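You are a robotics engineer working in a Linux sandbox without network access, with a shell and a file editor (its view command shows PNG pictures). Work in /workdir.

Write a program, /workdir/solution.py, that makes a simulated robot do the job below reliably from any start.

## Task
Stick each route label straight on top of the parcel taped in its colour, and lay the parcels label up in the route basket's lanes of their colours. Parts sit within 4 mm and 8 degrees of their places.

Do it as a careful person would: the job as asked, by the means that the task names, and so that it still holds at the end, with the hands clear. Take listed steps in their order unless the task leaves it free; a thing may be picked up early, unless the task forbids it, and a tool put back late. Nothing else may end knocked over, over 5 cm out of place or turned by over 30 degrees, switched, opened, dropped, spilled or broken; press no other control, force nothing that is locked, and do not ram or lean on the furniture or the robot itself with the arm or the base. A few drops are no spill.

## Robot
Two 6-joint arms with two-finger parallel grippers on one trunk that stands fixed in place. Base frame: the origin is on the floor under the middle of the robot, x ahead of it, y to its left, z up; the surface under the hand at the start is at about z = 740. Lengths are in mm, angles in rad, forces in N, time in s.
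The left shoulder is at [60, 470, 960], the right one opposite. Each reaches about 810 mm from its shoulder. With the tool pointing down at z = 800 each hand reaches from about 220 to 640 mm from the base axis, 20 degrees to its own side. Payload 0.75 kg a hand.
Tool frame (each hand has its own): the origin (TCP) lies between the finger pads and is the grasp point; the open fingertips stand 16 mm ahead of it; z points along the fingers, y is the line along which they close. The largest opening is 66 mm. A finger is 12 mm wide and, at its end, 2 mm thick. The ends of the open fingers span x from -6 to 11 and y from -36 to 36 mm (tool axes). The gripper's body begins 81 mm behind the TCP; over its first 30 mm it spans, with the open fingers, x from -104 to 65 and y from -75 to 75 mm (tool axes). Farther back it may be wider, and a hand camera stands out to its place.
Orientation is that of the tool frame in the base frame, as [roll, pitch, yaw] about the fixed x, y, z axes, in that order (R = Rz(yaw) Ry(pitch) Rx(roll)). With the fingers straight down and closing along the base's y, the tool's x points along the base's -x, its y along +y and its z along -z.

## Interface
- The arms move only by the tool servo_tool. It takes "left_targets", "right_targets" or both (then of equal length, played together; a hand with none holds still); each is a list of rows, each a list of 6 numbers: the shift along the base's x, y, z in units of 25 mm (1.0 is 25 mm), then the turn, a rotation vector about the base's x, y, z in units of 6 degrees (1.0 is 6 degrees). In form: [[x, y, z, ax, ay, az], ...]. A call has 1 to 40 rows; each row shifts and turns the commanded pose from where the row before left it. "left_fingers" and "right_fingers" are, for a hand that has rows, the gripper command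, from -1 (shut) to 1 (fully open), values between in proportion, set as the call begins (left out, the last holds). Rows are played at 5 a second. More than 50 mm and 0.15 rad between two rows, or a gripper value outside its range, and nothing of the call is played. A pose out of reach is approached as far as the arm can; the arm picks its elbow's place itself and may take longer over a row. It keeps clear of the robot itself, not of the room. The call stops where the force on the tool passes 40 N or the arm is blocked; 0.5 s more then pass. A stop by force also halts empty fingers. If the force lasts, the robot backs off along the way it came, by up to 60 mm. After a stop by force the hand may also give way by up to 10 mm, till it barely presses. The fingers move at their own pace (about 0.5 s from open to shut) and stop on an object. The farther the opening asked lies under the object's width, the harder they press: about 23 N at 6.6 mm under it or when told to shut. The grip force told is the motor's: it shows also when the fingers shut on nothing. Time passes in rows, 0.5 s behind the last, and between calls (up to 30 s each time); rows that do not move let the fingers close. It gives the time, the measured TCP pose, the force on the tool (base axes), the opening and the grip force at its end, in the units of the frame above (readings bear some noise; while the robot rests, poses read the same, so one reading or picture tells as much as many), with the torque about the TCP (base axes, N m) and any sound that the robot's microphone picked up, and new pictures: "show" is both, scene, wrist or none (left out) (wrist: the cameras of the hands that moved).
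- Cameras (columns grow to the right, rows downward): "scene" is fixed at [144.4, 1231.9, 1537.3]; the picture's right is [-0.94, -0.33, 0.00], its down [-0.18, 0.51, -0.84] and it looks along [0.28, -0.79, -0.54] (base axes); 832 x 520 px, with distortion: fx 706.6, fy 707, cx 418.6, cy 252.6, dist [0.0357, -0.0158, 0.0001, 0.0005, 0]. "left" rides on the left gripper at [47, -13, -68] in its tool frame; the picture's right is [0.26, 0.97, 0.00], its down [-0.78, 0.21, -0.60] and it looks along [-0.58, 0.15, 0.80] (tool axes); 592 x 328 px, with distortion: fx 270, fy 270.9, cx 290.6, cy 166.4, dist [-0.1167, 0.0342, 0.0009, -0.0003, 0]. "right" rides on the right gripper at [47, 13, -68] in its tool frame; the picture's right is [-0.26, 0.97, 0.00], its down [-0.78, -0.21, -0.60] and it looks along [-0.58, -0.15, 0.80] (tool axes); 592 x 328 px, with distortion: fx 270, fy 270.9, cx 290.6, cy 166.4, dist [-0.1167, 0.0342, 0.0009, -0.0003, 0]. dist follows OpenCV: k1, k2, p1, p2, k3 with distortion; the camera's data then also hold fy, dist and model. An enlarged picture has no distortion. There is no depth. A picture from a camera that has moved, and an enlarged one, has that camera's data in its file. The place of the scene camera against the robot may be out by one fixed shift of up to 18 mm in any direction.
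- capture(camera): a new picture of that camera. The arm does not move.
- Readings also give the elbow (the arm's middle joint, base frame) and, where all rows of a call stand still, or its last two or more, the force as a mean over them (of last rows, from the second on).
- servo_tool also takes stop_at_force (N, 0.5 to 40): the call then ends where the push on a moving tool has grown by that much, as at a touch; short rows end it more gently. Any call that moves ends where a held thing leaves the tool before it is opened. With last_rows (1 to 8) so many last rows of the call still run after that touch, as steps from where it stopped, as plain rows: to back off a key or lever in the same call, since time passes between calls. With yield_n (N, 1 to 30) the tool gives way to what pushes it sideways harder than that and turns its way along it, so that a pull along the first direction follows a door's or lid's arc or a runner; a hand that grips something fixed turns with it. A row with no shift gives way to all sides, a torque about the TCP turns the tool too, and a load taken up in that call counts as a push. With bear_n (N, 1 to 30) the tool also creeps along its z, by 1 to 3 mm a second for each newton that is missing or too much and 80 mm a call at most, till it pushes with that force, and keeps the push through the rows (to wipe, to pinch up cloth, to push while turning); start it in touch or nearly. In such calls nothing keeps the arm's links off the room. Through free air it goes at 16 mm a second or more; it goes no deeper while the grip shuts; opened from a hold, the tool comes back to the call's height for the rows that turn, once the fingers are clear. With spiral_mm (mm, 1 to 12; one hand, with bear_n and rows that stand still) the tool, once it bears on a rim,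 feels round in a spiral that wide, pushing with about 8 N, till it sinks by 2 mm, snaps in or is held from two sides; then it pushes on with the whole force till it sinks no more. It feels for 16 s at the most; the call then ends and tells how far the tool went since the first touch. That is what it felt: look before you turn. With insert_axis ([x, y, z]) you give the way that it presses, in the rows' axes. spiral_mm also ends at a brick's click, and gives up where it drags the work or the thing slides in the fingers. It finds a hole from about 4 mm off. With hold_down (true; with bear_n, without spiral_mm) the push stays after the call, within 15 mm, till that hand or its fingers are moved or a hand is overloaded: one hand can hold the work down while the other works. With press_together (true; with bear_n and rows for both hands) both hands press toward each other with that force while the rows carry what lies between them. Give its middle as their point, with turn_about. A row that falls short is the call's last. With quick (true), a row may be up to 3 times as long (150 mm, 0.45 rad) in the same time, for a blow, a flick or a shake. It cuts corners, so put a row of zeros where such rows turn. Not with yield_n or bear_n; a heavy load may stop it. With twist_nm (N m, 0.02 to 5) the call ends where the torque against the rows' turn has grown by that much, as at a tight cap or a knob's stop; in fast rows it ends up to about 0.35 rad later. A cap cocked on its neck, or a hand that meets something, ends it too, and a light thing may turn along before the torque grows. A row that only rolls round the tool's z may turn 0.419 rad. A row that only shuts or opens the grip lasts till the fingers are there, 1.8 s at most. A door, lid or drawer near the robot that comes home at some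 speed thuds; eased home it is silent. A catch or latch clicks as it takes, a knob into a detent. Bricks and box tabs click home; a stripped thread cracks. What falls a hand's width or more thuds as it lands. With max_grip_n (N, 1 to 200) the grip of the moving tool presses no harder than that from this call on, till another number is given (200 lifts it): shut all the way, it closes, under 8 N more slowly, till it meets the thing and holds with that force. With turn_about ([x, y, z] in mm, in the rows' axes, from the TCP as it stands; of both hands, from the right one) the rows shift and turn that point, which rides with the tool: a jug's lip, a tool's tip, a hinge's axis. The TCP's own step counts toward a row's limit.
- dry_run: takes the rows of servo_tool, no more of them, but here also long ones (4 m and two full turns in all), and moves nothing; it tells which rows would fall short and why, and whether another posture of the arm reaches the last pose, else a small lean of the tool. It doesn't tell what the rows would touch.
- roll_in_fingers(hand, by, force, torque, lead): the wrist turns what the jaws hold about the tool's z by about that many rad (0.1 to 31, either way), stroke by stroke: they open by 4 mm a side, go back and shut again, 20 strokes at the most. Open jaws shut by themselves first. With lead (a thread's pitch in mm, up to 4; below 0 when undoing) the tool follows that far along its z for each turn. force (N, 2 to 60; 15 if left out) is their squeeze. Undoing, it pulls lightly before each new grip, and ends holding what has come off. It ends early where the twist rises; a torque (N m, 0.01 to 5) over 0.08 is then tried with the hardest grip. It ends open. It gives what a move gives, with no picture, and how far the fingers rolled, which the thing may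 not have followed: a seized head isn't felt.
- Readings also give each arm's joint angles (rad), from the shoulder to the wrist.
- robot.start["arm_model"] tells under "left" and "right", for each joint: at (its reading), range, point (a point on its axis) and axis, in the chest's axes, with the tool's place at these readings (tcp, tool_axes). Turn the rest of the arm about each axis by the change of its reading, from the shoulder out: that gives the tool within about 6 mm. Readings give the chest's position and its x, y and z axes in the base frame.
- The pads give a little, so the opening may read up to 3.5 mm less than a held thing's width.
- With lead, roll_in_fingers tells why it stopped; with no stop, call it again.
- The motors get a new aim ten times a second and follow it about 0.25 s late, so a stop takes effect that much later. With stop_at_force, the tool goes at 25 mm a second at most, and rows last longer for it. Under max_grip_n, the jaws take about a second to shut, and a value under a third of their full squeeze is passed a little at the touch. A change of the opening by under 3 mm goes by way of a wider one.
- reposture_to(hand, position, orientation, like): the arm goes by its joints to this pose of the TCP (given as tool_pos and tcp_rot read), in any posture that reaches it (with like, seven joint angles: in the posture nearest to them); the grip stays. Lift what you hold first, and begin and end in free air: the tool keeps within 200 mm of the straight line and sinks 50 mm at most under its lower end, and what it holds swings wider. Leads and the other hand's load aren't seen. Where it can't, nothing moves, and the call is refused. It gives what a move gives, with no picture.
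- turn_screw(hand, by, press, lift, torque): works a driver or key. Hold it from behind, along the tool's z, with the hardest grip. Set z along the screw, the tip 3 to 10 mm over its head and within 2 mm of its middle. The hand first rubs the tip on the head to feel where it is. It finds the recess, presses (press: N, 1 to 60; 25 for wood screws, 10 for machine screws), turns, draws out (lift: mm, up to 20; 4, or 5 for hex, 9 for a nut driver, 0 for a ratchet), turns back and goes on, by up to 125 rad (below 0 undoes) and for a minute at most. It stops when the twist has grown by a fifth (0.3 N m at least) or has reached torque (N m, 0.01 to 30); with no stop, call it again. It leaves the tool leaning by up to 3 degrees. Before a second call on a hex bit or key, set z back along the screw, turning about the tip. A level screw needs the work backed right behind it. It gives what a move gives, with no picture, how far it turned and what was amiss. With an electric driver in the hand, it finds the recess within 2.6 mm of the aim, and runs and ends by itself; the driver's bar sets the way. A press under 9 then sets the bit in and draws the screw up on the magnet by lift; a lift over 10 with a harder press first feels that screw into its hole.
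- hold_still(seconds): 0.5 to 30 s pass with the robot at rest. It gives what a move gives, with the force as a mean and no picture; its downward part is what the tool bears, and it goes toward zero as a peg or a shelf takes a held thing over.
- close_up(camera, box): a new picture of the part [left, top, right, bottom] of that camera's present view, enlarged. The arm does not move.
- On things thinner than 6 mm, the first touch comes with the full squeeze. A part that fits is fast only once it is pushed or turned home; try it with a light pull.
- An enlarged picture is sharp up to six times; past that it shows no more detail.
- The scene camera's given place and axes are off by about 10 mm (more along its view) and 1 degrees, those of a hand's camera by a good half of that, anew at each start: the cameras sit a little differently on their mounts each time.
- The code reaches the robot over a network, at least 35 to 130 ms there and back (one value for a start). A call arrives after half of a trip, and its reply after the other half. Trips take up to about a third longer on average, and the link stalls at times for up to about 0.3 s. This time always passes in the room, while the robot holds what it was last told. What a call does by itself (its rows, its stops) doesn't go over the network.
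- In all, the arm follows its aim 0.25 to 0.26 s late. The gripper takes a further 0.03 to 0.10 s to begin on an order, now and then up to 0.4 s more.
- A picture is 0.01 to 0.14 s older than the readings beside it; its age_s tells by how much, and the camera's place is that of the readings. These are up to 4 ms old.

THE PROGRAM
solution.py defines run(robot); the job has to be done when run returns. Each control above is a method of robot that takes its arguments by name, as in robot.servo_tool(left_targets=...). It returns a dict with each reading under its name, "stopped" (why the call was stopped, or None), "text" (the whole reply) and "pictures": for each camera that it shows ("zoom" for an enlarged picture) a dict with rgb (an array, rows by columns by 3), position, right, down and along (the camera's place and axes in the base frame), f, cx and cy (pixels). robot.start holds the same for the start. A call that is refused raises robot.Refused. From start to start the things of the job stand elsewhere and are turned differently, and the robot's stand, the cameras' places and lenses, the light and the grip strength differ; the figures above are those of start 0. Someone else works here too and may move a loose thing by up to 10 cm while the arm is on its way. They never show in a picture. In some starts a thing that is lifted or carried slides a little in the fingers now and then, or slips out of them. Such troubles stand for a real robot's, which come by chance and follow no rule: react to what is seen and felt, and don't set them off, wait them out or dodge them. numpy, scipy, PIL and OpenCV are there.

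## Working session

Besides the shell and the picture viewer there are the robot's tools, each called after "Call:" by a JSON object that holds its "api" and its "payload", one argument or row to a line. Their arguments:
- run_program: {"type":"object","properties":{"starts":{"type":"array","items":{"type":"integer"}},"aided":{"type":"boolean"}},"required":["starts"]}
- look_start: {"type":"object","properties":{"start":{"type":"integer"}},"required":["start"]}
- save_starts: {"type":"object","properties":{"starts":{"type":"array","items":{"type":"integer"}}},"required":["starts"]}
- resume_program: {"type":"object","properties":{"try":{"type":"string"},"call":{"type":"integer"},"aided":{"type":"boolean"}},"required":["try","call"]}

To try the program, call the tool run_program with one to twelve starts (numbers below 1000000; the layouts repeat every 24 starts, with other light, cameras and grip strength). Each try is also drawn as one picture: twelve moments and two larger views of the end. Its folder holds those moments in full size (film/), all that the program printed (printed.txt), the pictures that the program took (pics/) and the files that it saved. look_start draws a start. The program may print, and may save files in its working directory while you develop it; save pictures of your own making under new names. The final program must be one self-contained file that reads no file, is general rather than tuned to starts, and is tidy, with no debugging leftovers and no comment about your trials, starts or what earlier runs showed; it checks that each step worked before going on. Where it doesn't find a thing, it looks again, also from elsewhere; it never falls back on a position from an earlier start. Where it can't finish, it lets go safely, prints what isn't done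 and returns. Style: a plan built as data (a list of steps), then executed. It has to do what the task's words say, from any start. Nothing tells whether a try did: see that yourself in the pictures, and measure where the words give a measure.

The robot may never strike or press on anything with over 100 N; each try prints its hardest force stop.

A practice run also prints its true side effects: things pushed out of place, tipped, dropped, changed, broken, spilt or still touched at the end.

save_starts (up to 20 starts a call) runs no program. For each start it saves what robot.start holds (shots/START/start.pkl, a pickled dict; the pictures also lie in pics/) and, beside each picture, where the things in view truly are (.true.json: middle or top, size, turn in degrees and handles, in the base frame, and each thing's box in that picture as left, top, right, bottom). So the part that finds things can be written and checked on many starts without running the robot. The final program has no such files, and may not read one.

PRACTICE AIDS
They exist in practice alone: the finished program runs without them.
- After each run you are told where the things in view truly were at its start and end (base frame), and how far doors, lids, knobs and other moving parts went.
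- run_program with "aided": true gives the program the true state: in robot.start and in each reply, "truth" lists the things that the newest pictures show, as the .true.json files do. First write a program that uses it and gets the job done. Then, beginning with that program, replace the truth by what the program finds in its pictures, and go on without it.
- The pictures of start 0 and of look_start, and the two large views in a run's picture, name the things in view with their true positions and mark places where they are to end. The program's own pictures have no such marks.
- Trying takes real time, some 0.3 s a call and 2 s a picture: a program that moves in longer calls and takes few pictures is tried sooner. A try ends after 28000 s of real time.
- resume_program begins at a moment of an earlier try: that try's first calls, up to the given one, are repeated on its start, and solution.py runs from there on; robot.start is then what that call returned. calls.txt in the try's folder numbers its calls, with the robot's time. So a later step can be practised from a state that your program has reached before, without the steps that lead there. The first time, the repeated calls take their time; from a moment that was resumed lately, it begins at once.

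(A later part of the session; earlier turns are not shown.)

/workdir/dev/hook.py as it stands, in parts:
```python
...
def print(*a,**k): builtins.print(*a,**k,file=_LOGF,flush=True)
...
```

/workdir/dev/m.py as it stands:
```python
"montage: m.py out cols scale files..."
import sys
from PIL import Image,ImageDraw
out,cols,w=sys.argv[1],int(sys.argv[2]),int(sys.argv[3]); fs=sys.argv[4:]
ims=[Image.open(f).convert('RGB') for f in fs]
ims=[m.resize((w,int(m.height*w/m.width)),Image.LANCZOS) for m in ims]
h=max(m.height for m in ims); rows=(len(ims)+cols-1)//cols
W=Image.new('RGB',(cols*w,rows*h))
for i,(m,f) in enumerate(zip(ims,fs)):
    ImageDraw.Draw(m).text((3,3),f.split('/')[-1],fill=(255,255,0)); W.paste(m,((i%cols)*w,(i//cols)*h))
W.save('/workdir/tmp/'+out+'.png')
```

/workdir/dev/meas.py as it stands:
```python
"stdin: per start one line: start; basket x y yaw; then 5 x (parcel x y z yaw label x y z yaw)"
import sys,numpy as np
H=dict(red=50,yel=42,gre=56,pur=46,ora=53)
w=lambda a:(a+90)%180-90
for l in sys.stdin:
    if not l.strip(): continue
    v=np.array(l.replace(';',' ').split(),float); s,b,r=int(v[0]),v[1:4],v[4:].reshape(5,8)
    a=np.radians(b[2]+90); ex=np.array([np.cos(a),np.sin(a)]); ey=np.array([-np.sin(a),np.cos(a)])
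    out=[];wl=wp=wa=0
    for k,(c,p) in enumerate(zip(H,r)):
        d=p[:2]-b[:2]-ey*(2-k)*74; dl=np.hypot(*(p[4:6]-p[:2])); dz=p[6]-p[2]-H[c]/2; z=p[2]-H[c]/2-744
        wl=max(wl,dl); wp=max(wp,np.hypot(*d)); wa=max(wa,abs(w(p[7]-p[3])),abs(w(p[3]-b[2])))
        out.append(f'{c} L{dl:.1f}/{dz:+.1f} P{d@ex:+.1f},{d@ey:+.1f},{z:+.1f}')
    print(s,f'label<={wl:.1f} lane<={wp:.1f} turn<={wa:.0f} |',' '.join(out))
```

Call:
{"api": "run_program", "payload": {
  "starts": [180,181,182,183,184,185,186,187,189,190,191,284]
}}

```text
start 180: the program ran to its end; ended at 948 s after 705 calls; force stops 0; side effects: none; picture: runs/066_start180/film.png
truly, at the start (base frame, mm): route basket middle [530.0, 306.0, 787.0], turned 91.0 degrees; red-taped parcel middle [315.0, 132.0, 765.0], turned -62.0 degrees; red route label middle [497.0, -31.0, 815.0], turned -94.0 degrees; yellow-taped parcel middle [278.0, 445.0, 761.0], turned -84.0 degrees; yellow route label middle [483.0, -213.0, 815.0], turned -94.0 degrees; green-taped parcel middle [343.0, -44.0, 768.0], turned -96.0 degrees; green route label middle [501.0, 30.0, 815.0], turned -94.0 degrees; purple-taped parcel middle [358.0, 236.0, 763.0], turned -93.0 degrees; purple route label middle [487.0, -152.0, 815.0], turned -94.0 degrees; orange-taped parcel middle [358.0, 346.0, 766.0], turned -71.0 degrees; orange route label middle [492.0, -92.0, 815.0], turned -94.0 degrees; label dispenser middle [527.0, -94.0, 777.0], turned -94.0 degrees
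truly, at the end (base frame, mm): route basket middle [530.0, 306.0, 787.0], turned 91.0 degrees; red-taped parcel middle [532.0, 158.0, 769.0], turned 90.0 degrees; red route label middle [533.0, 157.0, 794.0], turned 91.0 degrees; yellow-taped parcel middle [532.0, 231.0, 765.0], turned 91.0 degrees; yellow route label middle [532.0, 231.0, 786.0], turned 91.0 degrees; green-taped parcel middle [530.0, 308.0, 772.0], turned -89.0 degrees; green route label middle [531.0, 308.0, 800.0], turned 91.0 degrees; purple-taped parcel middle [530.0, 380.0, 767.0], turned -89.0 degrees; purple route label middle [529.0, 380.0, 790.0], turned 91.0 degrees; orange-taped parcel middle [530.0, 454.0, 770.0], turned 91.0 degrees; orange route label middle [530.0, 454.0, 797.0], turned 91.0 degrees; leaflet middle [749.0, 166.0, 873.0], turned -89.0 degrees; label dispenser middle [527.0, -94.0, 777.0], turned -95.0 degrees; track roller middle [475.0, -585.0, 762.0], turned 90.0 degrees; plaster box middle [455.0, 630.0, 751.0], turned 5.0 degrees; track roller middle [475.0, -628.0, 762.0], turned 90.0 degrees
truly, parts that move: brown folding box front wall turns from 90 (shut) to 0 (open) degrees: -0 at the start, -0 to -0 on the way, -0 at the end; brown folding box wall top turns from 90 (shut) to 0 (open) degrees: -0 at the start, -0 to -0 on the way, -0 at the end; brown folding box inner wall turns from 90 (shut) to 0 (open) degrees: -0 at the start, -0 to -0 on the way, -0 at the end

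start 181: the program ran to its end; ended at 1011 s after 748 calls; force stops 0; side effects: none; picture: runs/066_start181/film.png
truly, at the start (base frame, mm): route basket middle [570.0, 196.0, 787.0], turned -90.0 degrees; red-taped parcel middle [363.0, 70.0, 765.0], turned 151.0 degrees; red route label middle [551.0, -132.0, 815.0], turned -88.0 degrees; yellow-taped parcel middle [453.0, 484.0, 761.0], turned -87.0 degrees; yellow route label middle [557.0, -315.0, 815.0], turned -88.0 degrees; green-taped parcel middle [369.0, -257.0, 768.0], turned 115.0 degrees; green route label middle [549.0, -71.0, 815.0], turned -88.0 degrees; purple-taped parcel middle [341.0, 229.0, 763.0], turned -80.0 degrees; purple route label middle [555.0, -254.0, 815.0], turned -88.0 degrees; orange-taped parcel middle [365.0, 317.0, 766.0], turned 85.0 degrees; orange route label middle [553.0, -193.0, 815.0], turned -88.0 degrees; label dispenser middle [588.0, -192.0, 777.0], turned -88.0 degrees
truly, at the end (base frame, mm): route basket middle [570.0, 196.0, 787.0], turned -90.0 degrees; red-taped parcel middle [570.0, 344.0, 769.0], turned 90.0 degrees; red route label middle [570.0, 343.0, 794.0], turned -90.0 degrees; yellow-taped parcel middle [570.0, 270.0, 765.0], turned -90.0 degrees; yellow route label middle [570.0, 270.0, 786.0], turned -91.0 degrees; green-taped parcel middle [571.0, 197.0, 772.0], turned -90.0 degrees; green route label middle [571.0, 196.0, 800.0], turned -90.0 degrees; purple-taped parcel middle [570.0, 122.0, 767.0], turned -90.0 degrees; purple route label middle [570.0, 123.0, 790.0], turned -90.0 degrees; orange-taped parcel middle [569.0, 49.0, 770.0], turned -90.0 degrees; orange route label middle [568.0, 49.0, 797.0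], turned -90.0 degrees; leaflet middle [797.0, 233.0, 873.0], turned -95.0 degrees; label dispenser middle [589.0, -192.0, 777.0], turned -88.0 degrees; track roller middle [525.0, -585.0, 762.0], turned 90.0 degrees; track roller middle [525.0, -628.0, 762.0], turned 90.0 degrees
truly, parts that move: brown folding box left front ear turns from 90 (shut) to 0 (open) degrees: -0 at the start, -0 to -0 on the way, -0 at the end; brown folding box inner wall turns from 90 (shut) to 0 (open) degrees: -0 at the start, -0 to -0 on the way, -0 at the end; brown folding box wall top turns from 90 (shut) to 0 (open) degrees: -0 at the start, -0 to -0 on the way, -0 at the end; brown folding box front wall turns from 90 (shut) to 0 (open) degrees: -0 at the start, -0 to -0 on the way, -0 at the end

start 182: the program ran to its end; ended at 942 s after 684 calls; force stops 0; side effects: none; picture: runs/066_start182/film.png
truly, at the start (base frame, mm): route basket middle [613.0, 279.0, 787.0], turned -106.0 degrees; red-taped parcel middle [356.0, -99.0, 765.0], turned 153.0 degrees; red route label middle [544.0, -95.0, 815.0], turned -110.0 degrees; yellow-taped parcel middle [343.0, 132.0, 761.0], turned -75.0 degrees; yellow route label middle [482.0, -267.0, 815.0], turned -110.0 degrees; green-taped parcel middle [359.0, 27.0, 768.0], turned -109.0 degrees; green route label middle [565.0, -38.0, 815.0], turned -110.0 degrees; purple-taped parcel middle [384.0, 239.0, 763.0], turned -113.0 degrees; purple route label middle [502.0, -210.0, 815.0], turned -110.0 degrees; orange-taped parcel middle [390.0, 387.0, 766.0], turned -64.0 degrees; orange route label middle [523.0, -153.0, 815.0], turned -110.0 degrees; label dispenser middle [556.0, -164.0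, 777.0], turned -110.0 degrees
truly, at the end (base frame, mm): route basket middle [614.0, 279.0, 787.0], turned -106.0 degrees; red-taped parcel middle [654.0, 420.0, 769.0], turned -106.0 degrees; red route label middle [654.0, 421.0, 794.0], turned -106.0 degrees; yellow-taped parcel middle [633.0, 351.0, 765.0], turned -106.0 degrees; yellow route label middle [633.0, 353.0, 786.0], turned -105.0 degrees; green-taped parcel middle [614.0, 277.0, 772.0], turned 75.0 degrees; green route label middle [614.0, 277.0, 800.0], turned -105.0 degrees; purple-taped parcel middle [594.0, 206.0, 767.0], turned 74.0 degrees; purple route label middle [594.0, 207.0, 790.0], turned -105.0 degrees; orange-taped parcel middle [575.0, 135.0, 770.0], turned -106.0 degrees; orange route label middle [574.0, 136.0, 797.0], turned -105.0 degrees; label dispenser middle [557.0, -165.0, 777.0], turned -110.0 degrees; leaflet middle [861.0, 155.0, 873.0], turned -90.0 degrees; track roller middle [575.0, -585.0, 762.0], turned 90.0 degrees; track roller middle [575.0, -628.0, 762.0], turned 90.0 degrees
truly, parts that move: brown folding box inner wall turns from 90 (shut) to 0 (open) degrees: -0 at the start, -0 to -0 on the way, -0 at the end; brown folding box wall top turns from 90 (shut) to 0 (open) degrees: -0 at the start, -0 to -0 on the way, -0 at the end; brown folding box front wall turns from 90 (shut) to 0 (open) degrees: -0 at the start, -0 to -0 on the way, -0 at the end

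start 183: the program ran to its end; ended at 887 s after 674 calls; force stops 0; side effects: none; picture: runs/066_start183/film.png
truly, at the start (base frame, mm): route basket middle [621.0, 358.0, 787.0], turned -105.0 degrees; red-taped parcel middle [387.0, 197.0, 765.0], turned -15.0 degrees; red route label middle [481.0, 17.0, 815.0], turned -99.0 degrees; yellow-taped parcel middle [456.0, 637.0, 761.0], turned 73.0 degrees; yellow route label middle [453.0, -164.0, 815.0], turned -99.0 degrees; green-taped parcel middle [380.0, 20.0, 768.0], turned -169.0 degrees; green route label middle [490.0, 77.0, 815.0], turned -99.0 degrees; purple-taped parcel middle [322.0, 489.0, 763.0], turned -176.0 degrees; purple route label middle [462.0, -103.0, 815.0], turned -99.0 degrees; orange-taped parcel middle [407.0, 412.0, 766.0], turned -5.0 degrees; orange route label middle [472.0, -43.0, 815.0], turned -99.0 degrees; label dispenser middle [506.0, -49.0, 777.0], turned -99.0 degrees
truly, at the end (base frame, mm): route basket middle [621.0, 358.0, 787.0], turned -105.0 degrees; red-taped parcel middle [658.0, 501.0, 769.0], turned -105.0 degrees; red route label middle [657.0, 500.0, 794.0], turned -104.0 degrees; yellow-taped parcel middle [640.0, 430.0, 765.0], turned -104.0 degrees; yellow route label middle [640.0, 429.0, 786.0], turned -104.0 degrees; green-taped parcel middle [621.0, 358.0, 772.0], turned 76.0 degrees; green route label middle [620.0, 356.0, 800.0], turned -105.0 degrees; purple-taped parcel middle [601.0, 287.0, 767.0], turned 75.0 degrees; purple route label middle [602.0, 288.0, 790.0], turned -105.0 degrees; orange-taped parcel middle [583.0, 216.0, 770.0], turned -104.0 degrees; orange route label middle [583.0, 215.0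, 797.0], turned -104.0 degrees; leaflet middle [867.0, 244.0, 873.0], turned -90.0 degrees; label dispenser middle [507.0, -49.0, 777.0], turned -99.0 degrees; track roller middle [575.0, -484.0, 762.0], turned 90.0 degrees; track roller middle [575.0, -527.0, 762.0], turned 90.0 degrees; brake roller middle [575.0, -565.0, 762.0], turned 90.0 degrees
truly, parts that move: brown folding box inner wall turns from 90 (shut) to 0 (open) degrees: -0 at the start, -0 to -0 on the way, -0 at the end; brown folding box wall top turns from 90 (shut) to 0 (open) degrees: -0 at the start, -0 to -0 on the way, -0 at the end; brown folding box left front ear turns from 90 (shut) to 0 (open) degrees: -0 at the start, -0 to -0 on the way, -0 at the end

start 184: the program ran to its end; ended at 1001 s after 701 calls; force stops 0; side effects: none; picture: runs/066_start184/film.png
truly, at the start (base frame, mm): route basket middle [624.0, 400.0, 787.0], turned 83.0 degrees; red-taped parcel middle [398.0, 101.0, 765.0], turned 10.0 degrees; red route label middle [539.0, -85.0, 815.0], turned -84.0 degrees; yellow-taped parcel middle [435.0, 582.0, 761.0], turned 107.0 degrees; yellow route label middle [559.0, -267.0, 815.0], turned -84.0 degrees; green-taped parcel middle [696.0, 107.0, 768.0], turned 179.0 degrees; green route label middle [533.0, -25.0, 815.0], turned -84.0 degrees; purple-taped parcel middle [344.0, 269.0, 763.0], turned 52.0 degrees; purple route label middle [553.0, -207.0, 815.0], turned -84.0 degrees; orange-taped parcel middle [359.0, 397.0, 766.0], turned 66.0 degrees; orange route label middle [546.0, -146.0, 815.0], turned -84.0 degrees; track roller middle [575.0, -707.0, 762.0], turned 90.0 degrees; track roller middle [575.0, -664.0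, 762.0], turned 90.0 degrees; brake roller middle [575.0, -615.0, 762.0], turned 90.0 degrees; track roller middle [575.0, -578.0, 762.0], turned 90.0 degrees; roller rest middle [575.0, -618.0, 746.0], turned -90.0 degrees
truly, at the end (base frame, mm): route basket middle [624.0, 400.0, 787.0], turned 83.0 degrees; red-taped parcel middle [604.0, 254.0, 769.0], turned 82.0 degrees; red route label middle [604.0, 253.0, 794.0], turned 82.0 degrees; yellow-taped parcel middle [615.0, 327.0, 765.0], turned -98.0 degrees; yellow route label middle [615.0, 327.0, 786.0], turned 82.0 degrees; green-taped parcel middle [625.0, 400.0, 772.0], turned 83.0 degrees; green route label middle [625.0, 402.0, 800.0], turned 84.0 degrees; purple-taped parcel middle [634.0, 474.0, 767.0], turned 83.0 degrees; purple route label middle [633.0, 474.0, 790.0], turned 82.0 degrees; orange-taped parcel middle [644.0, 547.0, 770.0], turned 83.0 degrees; orange route label middle [645.0, 548.0, 797.0], turned 82.0 degrees; leaflet middle [855.0, 212.0, 873.0], turned -93.0 degrees; label dispenser middle [582.0, -142.0, 777.0], turned -84.0 degrees; plaster box middle [555.0, 680.0, 751.0], turned 5.0 degrees; track roller middle [575.0, -535.0, 762.0], turned 90.0 degrees; hand cream box middle [405.0, 680.0, 753.0], turned -5.0 degrees
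truly, parts that move: brown folding box inner wall turns from 90 (shut) to 0 (open) degrees: -0 at the start, -0 to -0 on the way, -0 at the end; brown folding box wall top turns from 90 (shut) to 0 (open) degrees: -0 at the start, -0 to -0 on the way, -0 at the end; brown folding box left front ear turns from 90 (shut) to 0 (open) degrees: -0 at the start, -0 to -0 on the way, -0 at the end; brown folding box front wall turns from 90 (shut) to 0 (open) degrees: -0 at the start, -0 to -0 on the way, -0 at the end; brown folding box right front ear turns from 90 (shut) to 0 (open) degrees: -0 at the start, -0 to -0 on the way, -0 at the end

start 185: the program ran to its end; ended at 1076 s after 815 calls; force stops 0; side effects: none; picture: runs/066_start185/film.png
truly, at the start (base frame, mm): route basket middle [562.0, 254.0, 787.0], turned 75.0 degrees; red-taped parcel middle [381.0, -59.0, 765.0], turned 169.0 degrees; red route label middle [553.0, -116.0, 815.0], turned -81.0 degrees; yellow-taped parcel middle [300.0, 491.0, 761.0], turned 20.0 degrees; yellow route label middle [581.0, -296.0, 815.0], turned -81.0 degrees; green-taped parcel middle [472.0, -94.0, 768.0], turned 171.0 degrees; green route label middle [544.0, -55.0, 815.0], turned -81.0 degrees; purple-taped parcel middle [338.0, 212.0, 763.0], turned -62.0 degrees; purple route label middle [572.0, -236.0, 815.0], turned -81.0 degrees; orange-taped parcel middle [339.0, 345.0, 766.0], turned -91.0 degrees; orange route label middle [563.0, -176.0, 815.0], turned -81.0 degrees; track roller middle [525.0, -757.0, 762.0], turned 90.0 degrees; track roller middle [525.0, -714.0, 762.0], turned 90.0 degrees; brake roller middle [525.0, -665.0, 762.0], turned 90.0 degrees;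 track roller middle [525.0, -628.0, 762.0], turned 90.0 degrees; roller rest middle [525.0, -668.0, 746.0], turned -90.0 degrees
truly, at the end (base frame, mm): route basket middle [562.0, 253.0, 787.0], turned 75.0 degrees; red-taped parcel middle [524.0, 110.0, 769.0], turned -105.0 degrees; red route label middle [524.0, 110.0, 794.0], turned 75.0 degrees; yellow-taped parcel middle [543.0, 180.0, 765.0], turned 75.0 degrees; yellow route label middle [542.0, 180.0, 786.0], turned 75.0 degrees; green-taped parcel middle [561.0, 253.0, 772.0], turned -105.0 degrees; green route label middle [561.0, 252.0, 800.0], turned 75.0 degrees; purple-taped parcel middle [582.0, 324.0, 767.0], turned 75.0 degrees; purple route label middle [584.0, 324.0, 790.0], turned 75.0 degrees; orange-taped parcel middle [601.0, 397.0, 770.0], turned 75.0 degrees; orange route label middle [601.0, 397.0, 797.0], turned 75.0 degrees; leaflet middle [819.0, 150.0, 873.0], turned -90.0 degrees; label dispenser middle [599.0, -170.0, 777.0], turned -81.0 degrees; track roller middle [525.0, -585.0, 762.0], turned 90.0 degrees; plaster box middle [505.0, 630.0, 751.0], turned 5.0 degrees; track roller middle [525.0, -628.0, 762.0], turned 90.0 degrees
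truly, parts that move: brown folding box left front ear turns from 90 (shut) to 0 (open) degrees: -0 at the start, -0 to -0 on the way, -0 at the end; brown folding box left side turns from 90 (shut) to 0 (open) degrees: -0 at the start, -0 to -0 on the way, -0 at the end; brown folding box left back ear turns from 90 (shut) to 0 (open) degrees: 0 at the start, 0 to 0 on the way, 0 at the end; brown folding box inner wall turns from 90 (shut) to 0 (open) degrees: -0 at the start, -0 to -0 on the way, -0 at the end; brown folding box wall top turns from 90 (shut) to 0 (open) degrees: -0 at the start, -0 to -0 on the way, -0 at the end

start 186: the program ran to its end; ended at 945 s after 693 calls; force stops 0; side effects: none; picture: runs/066_start186/film.png
truly, at the start (base frame, mm): route basket middle [535.0, 256.0, 787.0], turned -92.0 degrees; red-taped parcel middle [343.0, 90.0, 765.0], turned -116.0 degrees; red route label middle [491.0, -118.0, 815.0], turned -89.0 degrees; yellow-taped parcel middle [302.0, 404.0, 761.0], turned -11.0 degrees; yellow route label middle [494.0, -301.0, 815.0], turned -89.0 degrees; green-taped parcel middle [334.0, -63.0, 768.0], turned -58.0 degrees; green route label middle [489.0, -57.0, 815.0], turned -89.0 degrees; purple-taped parcel middle [315.0, 274.0, 763.0], turned -98.0 degrees; purple route label middle [493.0, -240.0, 815.0], turned -89.0 degrees; orange-taped parcel middle [399.0, 423.0, 766.0], turned -179.0 degrees; orange route label middle [492.0, -179.0, 815.0], turned -89.0 degrees; label dispenser middle [527.0, -178.0, 777.0], turned -89.0 degrees
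truly, at the end (base frame, mm): route basket middle [535.0, 256.0, 787.0], turned -92.0 degrees; red-taped parcel middle [540.0, 403.0, 769.0], turned 88.0 degrees; red route label middle [538.0, 403.0, 794.0], turned -92.0 degrees; yellow-taped parcel middle [538.0, 330.0, 765.0], turned -92.0 degrees; yellow route label middle [538.0, 331.0, 786.0], turned -92.0 degrees; green-taped parcel middle [536.0, 257.0, 772.0], turned -93.0 degrees; green route label middle [535.0, 256.0, 800.0], turned -92.0 degrees; purple-taped parcel middle [533.0, 182.0, 767.0], turned 88.0 degrees; purple route label middle [534.0, 182.0, 790.0], turned -92.0 degrees; orange-taped parcel middle [528.0, 108.0, 770.0], turned 88.0 degrees; orange route label middle [527.0, 107.0, 797.0], turned -93.0 degrees; leaflet middle [739.0, 112.0, 873.0], turned -90.0 degrees; label dispenser middle [528.0, -178.0, 777.0], turned -89.0 degrees; track roller middle [525.0, -585.0, 762.0], turned 90.0 degrees; plaster box middle [505.0, 630.0, 751.0], turned 5.0 degrees; track roller middle [525.0, -628.0, 762.0], turned 90.0 degrees
truly, parts that move: brown folding box left front ear turns from 90 (shut) to 0 (open) degrees: -0 at the start, -0 to -0 on the way, -0 at the end; brown folding box inner wall turns from 90 (shut) to 0 (open) degrees: -0 at the start, -0 to -0 on the way, -0 at the end; brown folding box wall top turns from 90 (shut) to 0 (open) degrees: -0 at the start, -0 to -0 on the way, -0 at the end

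start 187: the program ran to its end; ended at 889 s after 660 calls; force stops 0; side effects: none; picture: runs/066_start187/film.png
truly, at the start (base frame, mm): route basket middle [542.0, 330.0, 787.0], turned -88.0 degrees; red-taped parcel middle [336.0, 165.0, 765.0], turned -80.0 degrees; red route label middle [540.0, -40.0, 815.0], turned -84.0 degrees; yellow-taped parcel middle [317.0, 507.0, 761.0], turned -166.0 degrees; yellow route label middle [558.0, -222.0, 815.0], turned -84.0 degrees; green-taped parcel middle [326.0, -106.0, 768.0], turned 57.0 degrees; green route label middle [534.0, 20.0, 815.0], turned -84.0 degrees; purple-taped parcel middle [353.0, 30.0, 763.0], turned -110.0 degrees; purple route label middle [552.0, -162.0, 815.0], turned -84.0 degrees; orange-taped parcel middle [361.0, 318.0, 766.0], turned -143.0 degrees; orange route label middle [546.0, -101.0, 815.0], turned -84.0 degrees; track roller middle [525.0, -707.0, 762.0], turned 90.0 degrees; track roller middle [525.0, -664.0, 762.0], turned 90.0 degrees; brake roller middle [525.0, -615.0, 762.0], turned 90.0 degrees; roller rest middle [525.0, -618.0, 746.0], turned -90.0 degrees; track roller middle [525.0, -535.0, 762.0], turned 90.0 degrees
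truly, at the end (base frame, mm): route basket middle [542.0, 330.0, 787.0], turned -88.0 degrees; red-taped parcel middle [535.0, 477.0, 769.0], turned -87.0 degrees; red route label middle [534.0, 476.0, 794.0], turned -87.0 degrees; yellow-taped parcel middle [539.0, 404.0, 765.0], turned 92.0 degrees; yellow route label middle [539.0, 404.0, 786.0], turned -88.0 degrees; green-taped parcel middle [541.0, 330.0, 772.0], turned -88.0 degrees; green route label middle [541.0, 330.0, 800.0], turned -88.0 degrees; purple-taped parcel middle [545.0, 255.0, 767.0], turned 92.0 degrees; purple route label middle [544.0, 254.0, 790.0], turned -88.0 degrees; orange-taped parcel middle [548.0, 182.0, 770.0], turned 92.0 degrees; orange route label middle [547.0, 182.0, 797.0], turned -88.0 degrees; leaflet middle [782.0, 222.0, 873.0], turned -87.0 degrees; track roller middle [525.0, -535.0, 762.0], turned 90.0 degrees; label dispenser middle [584.0, -97.0, 777.0], turned -85.0 degrees; track roller middle [525.0, -578.0, 762.0], turned 90.0 degrees; plaster box middle [505.0, 680.0, 751.0], turned 5.0 degrees
truly, parts that move: brown folding box inner wall turns from 90 (shut) to 0 (open) degrees: -0 at the start, -0 to -0 on the way, -0 at the end; brown folding box wall top turns from 90 (shut) to 0 (open) degrees: -0 at the start, -0 to -0 on the way, -0 at the end; brown folding box left front ear turns from 90 (shut) to 0 (open) degrees: -0 at the start, -0 to -0 on the way, -0 at the end

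start 189: the program ran to its end; ended at 906 s after 661 calls; force stops 0; side effects: none; picture: runs/066_start189/film.png
truly, at the start (base frame, mm): route basket middle [520.0, 339.0, 787.0], turned -94.0 degrees; red-taped parcel middle [325.0, 201.0, 765.0], turned -88.0 degrees; red route label middle [496.0, -55.0, 815.0], turned -76.0 degrees; yellow-taped parcel middle [372.0, 532.0, 761.0], turned -8.0 degrees; yellow route label middle [540.0, -232.0, 815.0], turned -76.0 degrees; green-taped parcel middle [354.0, 16.0, 768.0], turned -165.0 degrees; green route label middle [481.0, 4.0, 815.0], turned -76.0 degrees; purple-taped parcel middle [345.0, 300.0, 763.0], turned -77.0 degrees; purple route label middle [525.0, -173.0, 815.0], turned -76.0 degrees; orange-taped parcel middle [357.0, 387.0, 766.0], turned -91.0 degrees; orange route label middle [511.0, -114.0, 815.0], turned -76.0 degrees; track roller middle [525.0, -707.0, 762.0], turned 90.0 degrees; track roller middle [525.0, -664.0, 762.0], turned 90.0 degrees; brake roller middle [525.0, -615.0, 762.0], turned 90.0 degrees; track roller middle [525.0, -578.0, 762.0], turned 90.0 degrees; roller rest middle [525.0, -618.0, 746.0], turned -90.0 degrees
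truly, at the end (base frame, mm): route basket middle [520.0, 339.0, 787.0], turned -94.0 degrees; red-taped parcel middle [533.0, 486.0, 769.0], turned -94.0 degrees; red route label middle [533.0, 486.0, 794.0], turned -94.0 degrees; yellow-taped parcel middle [524.0, 413.0, 765.0], turned -94.0 degrees; yellow route label middle [523.0, 412.0, 786.0], turned -94.0 degrees; green-taped parcel middle [521.0, 341.0, 772.0], turned -95.0 degrees; green route label middle [521.0, 341.0, 800.0], turned -96.0 degrees; purple-taped parcel middle [514.0, 266.0, 767.0], turned -95.0 degrees; purple route label middle [514.0, 266.0, 790.0], turned -94.0 degrees; orange-taped parcel middle [509.0, 191.0, 770.0], turned 86.0 degrees; orange route label middle [508.0, 191.0, 797.0], turned -94.0 degrees; leaflet middle [737.0, 296.0, 873.0], turned -93.0 degrees; label dispenser middle [546.0, -105.0, 777.0], turned -76.0 degrees; track roller middle [525.0, -535.0, 762.0], turned 90.0 degrees; track roller middle [525.0, -578.0, 762.0], turned 90.0 degrees; brake roller middle [525.0, -615.0, 762.0], turned 90.0 degrees
truly, parts that move: brown folding box inner wall turns from 90 (shut) to 0 (open) degrees: -0 at the start, -0 to -0 on the way, -0 at the end; brown folding box wall top turns from 90 (shut) to 0 (open) degrees: -0 at the start, -0 to -0 on the way, -0 at the end; brown folding box left front ear turns from 90 (shut) to 0 (open) degrees: -0 at the start, -0 to -0 on the way, -0 at the end; brown folding box front wall turns from 90 (shut) to 0 (open) degrees: -0 at the start, -0 to -0 on the way, -0 at the end

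start 190: the program ran to its end; ended at 961 s after 682 calls; force stops 0; side effects: none; picture: runs/066_start190/film.png
truly, at the start (base frame, mm): route basket middle [642.0, 219.0, 787.0], turned -91.0 degrees; red-taped parcel middle [374.0, 74.0, 765.0], turned -60.0 degrees; red route label middle [545.0, -133.0, 815.0], turned -91.0 degrees; yellow-taped parcel middle [478.0, 417.0, 761.0], turned 10.0 degrees; yellow route label middle [543.0, -316.0, 815.0], turned -91.0 degrees; green-taped parcel middle [426.0, -100.0, 768.0], turned -145.0 degrees; green route label middle [546.0, -72.0, 815.0], turned -91.0 degrees; purple-taped parcel middle [406.0, 226.0, 763.0], turned 65.0 degrees; purple route label middle [544.0, -255.0, 815.0], turned -91.0 degrees; orange-taped parcel middle [356.0, 337.0, 766.0], turned -77.0 degrees; orange route label middle [544.0, -194.0, 815.0], turned -91.0 degrees; label dispenser middle [579.0, -195.0, 777.0], turned -91.0 degrees
truly, at the end (base frame, mm): route basket middle [642.0, 219.0, 787.0], turned -91.0 degrees; red-taped parcel middle [646.0, 367.0, 769.0], turned -91.0 degrees; red route label middle [647.0, 367.0, 794.0], turned -91.0 degrees; yellow-taped parcel middle [644.0, 293.0, 765.0], turned -91.0 degrees; yellow route label middle [644.0, 292.0, 786.0], turned -90.0 degrees; green-taped parcel middle [642.0, 220.0, 772.0], turned -91.0 degrees; green route label middle [641.0, 219.0, 800.0], turned -92.0 degrees; purple-taped parcel middle [641.0, 146.0, 767.0], turned -91.0 degrees; purple route label middle [641.0, 146.0, 790.0], turned -91.0 degrees; orange-taped parcel middle [640.0, 71.0, 770.0], turned -91.0 degrees; orange route label middle [641.0, 69.0, 797.0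], turned -91.0 degrees; leaflet middle [848.0, 173.0, 873.0], turned -87.0 degrees; label dispenser middle [581.0, -195.0, 777.0], turned -91.0 degrees; track roller middle [575.0, -585.0, 762.0], turned 90.0 degrees
truly, parts that move: brown folding box inner wall turns from 90 (shut) to 0 (open) degrees: -0 at the start, -0 to -0 on the way, -0 at the end; brown folding box wall top turns from 90 (shut) to 0 (open) degrees: -0 at the start, -0 to -0 on the way, -0 at the end; brown folding box front wall turns from 90 (shut) to 0 (open) degrees: -0 at the start, -0 to -0 on the way, -0 at the end

start 191: the program ran to its end; ended at 886 s after 657 calls; force stops 0; side effects: none; picture: runs/066_start191/film.png
truly, at the start (base frame, mm): route basket middle [543.0, 270.0, 787.0], turned -84.0 degrees; red-taped parcel middle [409.0, -49.0, 765.0], turned -98.0 degrees; red route label middle [513.0, -69.0, 815.0], turned -86.0 degrees; yellow-taped parcel middle [386.0, 549.0, 761.0], turned -174.0 degrees; yellow route label middle [525.0, -252.0, 815.0], turned -86.0 degrees; green-taped parcel middle [288.0, 102.0, 768.0], turned 169.0 degrees; green route label middle [509.0, -8.0, 815.0], turned -86.0 degrees; purple-taped parcel middle [387.0, 214.0, 763.0], turned 4.0 degrees; purple route label middle [521.0, -191.0, 815.0], turned -86.0 degrees; orange-taped parcel middle [350.0, 350.0, 766.0], turned -106.0 degrees; orange route label middle [517.0, -130.0, 815.0], turned -86.0 degrees; label dispenser middle [552.0, -128.0, 777.0], turned -86.0 degrees; track roller middle [525.0, -535.0, 762.0], turned 90.0 degrees
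truly, at the end (base frame, mm): route basket middle [543.0, 270.0, 787.0], turned -84.0 degrees; red-taped parcel middle [527.0, 418.0, 769.0], turned 95.0 degrees; red route label middle [527.0, 418.0, 794.0], turned -85.0 degrees; yellow-taped parcel middle [535.0, 343.0, 765.0], turned 96.0 degrees; yellow route label middle [535.0, 343.0, 786.0], turned -84.0 degrees; green-taped parcel middle [543.0, 270.0, 772.0], turned 96.0 degrees; green route label middle [543.0, 269.0, 800.0], turned -83.0 degrees; purple-taped parcel middle [551.0, 196.0, 767.0], turned -84.0 degrees; purple route label middle [551.0, 196.0, 790.0], turned -83.0 degrees; orange-taped parcel middle [558.0, 122.0, 770.0], turned 96.0 degrees; orange route label middle [558.0, 123.0, 797.0], turned -84.0 degrees; plaster box middle [505.0, 680.0, 751.0], turned 5.0 degrees; label dispenser middle [554.0, -127.0, 777.0], turned -86.0 degrees; leaflet middle [799.0, 204.0, 873.0], turned -86.0 degrees; track roller middle [525.0, -535.0, 762.0], turned 90.0 degrees; hand cream box middle [355.0, 680.0, 753.0], turned -5.0 degrees
truly, parts that move: brown folding box inner wall turns from 90 (shut) to 0 (open) degrees: -0 at the start, -0 to -0 on the way, -0 at the end; brown folding box wall top turns from 90 (shut) to 0 (open) degrees: -0 at the start, -0 to -0 on the way, -0 at the end; brown folding box front wall turns from 90 (shut) to 0 (open) degrees: -0 at the start, -0 to -0 on the way, -0 at the end

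start 284: the program ran to its end; ended at 952 s after 684 calls; force stops 0; side effects: none; picture: runs/066_start284/film.png
truly, at the start (base frame, mm): route basket middle [557.0, 293.0, 787.0], turned -95.0 degrees; red-taped parcel middle [328.0, 130.0, 765.0], turned -79.0 degrees; red route label middle [398.0, -52.0, 815.0], turned -84.0 degrees; yellow-taped parcel middle [360.0, 487.0, 761.0], turned 156.0 degrees; yellow route label middle [415.0, -234.0, 815.0], turned -84.0 degrees; green-taped parcel middle [314.0, 17.0, 768.0], turned 178.0 degrees; green route label middle [392.0, 9.0, 815.0], turned -84.0 degrees; purple-taped parcel middle [349.0, 226.0, 763.0], turned -104.0 degrees; purple route label middle [409.0, -173.0, 815.0], turned -84.0 degrees; orange-taped parcel middle [345.0, 359.0, 766.0], turned -100.0 degrees; orange route label middle [403.0, -112.0, 815.0], turned -84.0 degrees; label dispenser middle [438.0, -109.0, 777.0], turned -84.0 degrees
truly, at the end (base frame, mm): route basket middle [557.0, 293.0, 787.0], turned -95.0 degrees; red-taped parcel middle [572.0, 441.0, 769.0], turned -95.0 degrees; red route label middle [572.0, 441.0, 794.0], turned -95.0 degrees; yellow-taped parcel middle [564.0, 368.0, 765.0], turned 85.0 degrees; yellow route label middle [564.0, 368.0, 786.0], turned -96.0 degrees; green-taped parcel middle [556.0, 294.0, 772.0], turned 85.0 degrees; green route label middle [556.0, 293.0, 800.0], turned -96.0 degrees; purple-taped parcel middle [549.0, 219.0, 767.0], turned 85.0 degrees; purple route label middle [549.0, 219.0, 790.0], turned -96.0 degrees; orange-taped parcel middle [543.0, 146.0, 770.0], turned 85.0 degrees; orange route label middle [543.0, 146.0, 797.0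], turned -95.0 degrees; label dispenser middle [440.0, -109.0, 777.0], turned -84.0 degrees; leaflet middle [794.0, 99.0, 873.0], turned -92.0 degrees; track roller middle [525.0, -535.0, 762.0], turned 90.0 degrees; track roller middle [525.0, -578.0, 762.0], turned 90.0 degrees; brake roller middle [525.0, -615.0, 762.0], turned 90.0 degrees
truly, parts that move: brown folding box inner wall turns from 90 (shut) to 0 (open) degrees: -0 at the start, -0 to -0 on the way, -0 at the end; brown folding box wall top turns from 90 (shut) to 0 (open) degrees: -0 at the start, -0 to -0 on the way, -0 at the end
```

```bash
cd /workdir && cmp solution.py tmp/solution_066.py && cmp solution.py runs/066_start180/solution.py && echo same && cat runs/066_start*/printed.txt | wc -c && python3 dev/meas.py <<E | cut -d'|' -f1
180; 530 306 91; 532 158 769 90 533 157 794 91; 532 231 765 91 532 231 786 91; 530 308 772 -89 531 308 800 91; 530 380 767 -89 529 380 790 91; 530 454 770 91 530 454 797 91
181; 570 196 -90; 570 344 769 90 570 343 794 -90; 570 270 765 -90 570 270 786 -91; 571 197 772 -90 571 196 800 -90; 570 122 767 -90 570 123 790 -90; 569 49 770 -90 568 49 797 -90
182; 614 279 -106; 654 420 769 -106 654 421 794 -106; 633 351 765 -106 633 353 786 -105; 614 277 772 75 614 277 800 -105; 594 206 767 74 594 207 790 -105; 575 135 770 -106 574 136 797 -105
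183; 621 358 -105; 658 501 769 -105 657 500 794 -104; 640 430 765 -104 640 429 786 -104; 621 358 772 76 620 356 800 -105; 601 287 767 75 602 288 790 -105; 583 216 770 -104 583 215 797 -104
184; 624 400 83; 604 254 769 82 604 253 794 82; 615 327 765 -98 615 327 786 82; 625 400 772 83 625 402 800 84; 634 474 767 83 633 474 790 82; 644 547 770 83 645 548 797 82
185; 562 253 75; 524 110 769 -105 524 110 794 75; 543 180 765 75 542 180 786 75; 561 253 772 -105 561 252 800 75; 582 324 767 75 584 324 790 75; 601 397 770 75 601 397 797 75
186; 535 256 -92; 540 403 769 88 538 403 794 -92; 538 330 765 -92 538 331 786 -92; 536 257 772 -93 535 256 800 -92; 533 182 767 88 534 182 790 -92; 528 108 770 88 527 107 797 -93
187; 542 330 -88; 535 477 769 -87 534 476 794 -87; 539 404 765 92 539 404 786 -88; 541 330 772 -88 541 330 800 -88; 545 255 767 92 544 254 790 -88; 548 182 770 92 547 182 797 -88
189; 520 339 -94; 533 486 769 -94 533 486 794 -94; 524 413 765 -94 523 412 786 -94; 521 341 772 -95 521 341 800 -96; 514 266 767 -95 514 266 790 -94; 509 191 770 86 508 191 797 -94
190; 642 219 -91; 646 367 769 -91 647 367 794 -91; 644 293 765 -91 644 292 786 -90; 642 220 772 -91 641 219 800 -92; 641 146 767 -91 641 146 790 -91; 640 71 770 -91 641 69 797 -91
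191; 543 270 -84; 527 418 769 95 527 418 794 -85; 535 343 765 96 535 343 786 -84; 543 270 772 96 543 269 800 -83; 551 196 767 -84 551 196 790 -83; 558 122 770 96 558 123 797 -84
284; 557 293 -95; 572 441 769 -95 572 441 794 -95; 564 368 765 85 564 368 786 -96; 556 294 772 85 556 293 800 -96; 549 219 767 85 549 219 790 -96; 543 146 770 85 543 146 797 -95
E
python3 - <<'E'
import glob,os
for d in sorted(glob.glob('/workdir/runs/066_*')):
    pics=[os.path.basename(p)[:-4] for p in sorted(glob.glob(d+'/pics/*.png'),key=lambda p:int(os.path.basename(p).split('_')[0])) if not os.path.basename(p).startswith('000')]
    s=''.join(p.split('_')[1][0] for p in pics)
    import itertools
    print(d[-3:],' '.join((k if k in 'sz' and n==1 else f'{k}{n}') + (f'[{g[0][1].split("_")[0]}]' if k=='s' else '') for k,g in ((k,list(g)) for k,g in itertools.groupby(zip(s,pics),key=lambda e:e[0])) for n in [len(g)]))
E
```

```text
same
0
180 label<=1.4 lane<=2.6 turn<=1 
181 label<=1.0 lane<=1.4 turn<=1 
182 label<=2.0 lane<=2.5 turn<=1 
183 label<=2.2 lane<=1.3 turn<=1 
184 label<=2.0 lane<=2.2 turn<=1 
185 label<=2.0 lane<=1.5 turn<=0 
186 label<=2.0 lane<=1.8 turn<=1 
187 label<=1.4 lane<=2.0 turn<=1 
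189 label<=1.4 lane<=2.8 turn<=1 
190 label<=2.2 lane<=1.4 turn<=1 
191 label<=1.0 lane<=1.0 turn<=1 
284 label<=1.0 lane<=2.2 turn<=1 
180 l1 r1 s[003] z l2 s[017] l7 r5 l21 s[170] l7 r5 l21 s[311] l7 r5 l22 s[458] l7 r5 l21 s[593] l7 r5 l26
181 l1 r1 s[003] z l1 s[013] l7 r5 l16 s[152] z l9 s[198] l7 r5 l22 s[338] l7 r5 l21 s[477] l7 r5 l21 s[623] r13 l26
182 l1 r1 s[003] l2 s[010] l7 r6 l21 s[165] l7 r5 l21 s[297] l7 r5 l22 s[429] l7 r5 l22 s[566] r2 s2[585] r12 l27
183 l1 r1 s[003] l1 s[007] l7 r5 l21 s[157] l7 r5 l21 s[298] l7 r5 l21 s[438] l7 r5 l21 s[570] l7 r5 l26
184 l1 r1 s[003] l2 s[010] r5 l21 s[142] l7 r5 l22 s[284] l7 r5 l21 s[418] l7 r5 l23 s[557] l6 s[599] z2 s[605] z2 l7 r5 l26
185 l1 r1 s[003] z3 l2 s[020] l7 r6 l22 s[184] l7 r5 l21 s[333] l7 r6 l28 s[518] l7 r5 l28 s[688] r14 l27
186 l1 r1 s[003] z l2 s[016] l2 s2[034] l7 r5 l22 s[181] l7 r5 l21 s[311] l7 r5 l21 s[443] l7 r5 l21 s[574] r12 l26
187 l1 r1 s[003] l2 s[010] l7 r5 l21 s[162] l7 r6 l22 s[302] l7 r5 l22 s[431] l7 r5 l22 s[563] l7 r5 l27
189 l1 r1 s[003] z l1 s[013] l7 r5 l21 s[160] l7 r5 l21 s[301] l7 r5 l21 s[438] l7 r5 l21 s[565] l7 r5 l26
190 l1 r1 s[003] l1 s[007] l7 r5 l21 s[164] l7 r5 l21 s[308] l7 r5 l21 s[441] l7 r5 l21 s[572] r12 l26
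191 l1 r1 s[003] z l1 s[013] l7 r5 l21 s[157] l7 r5 l21 s[288] l7 r5 l21 s[427] l7 r5 l21 s[558] l7 r5 l26
284 l1 r1 s[003] l1 s[007] l21 r5 l21 s[212] l7 r5 l21 s[340] l7 r5 l22 s[470] l7 r5 l21 s[599] r5 l27
```

```bash
cd /workdir && python3 dev/m.py ends 4 400 $(for d in runs/066_*; do ls $d/film/11_*; done)
```

```text
(no output)
```

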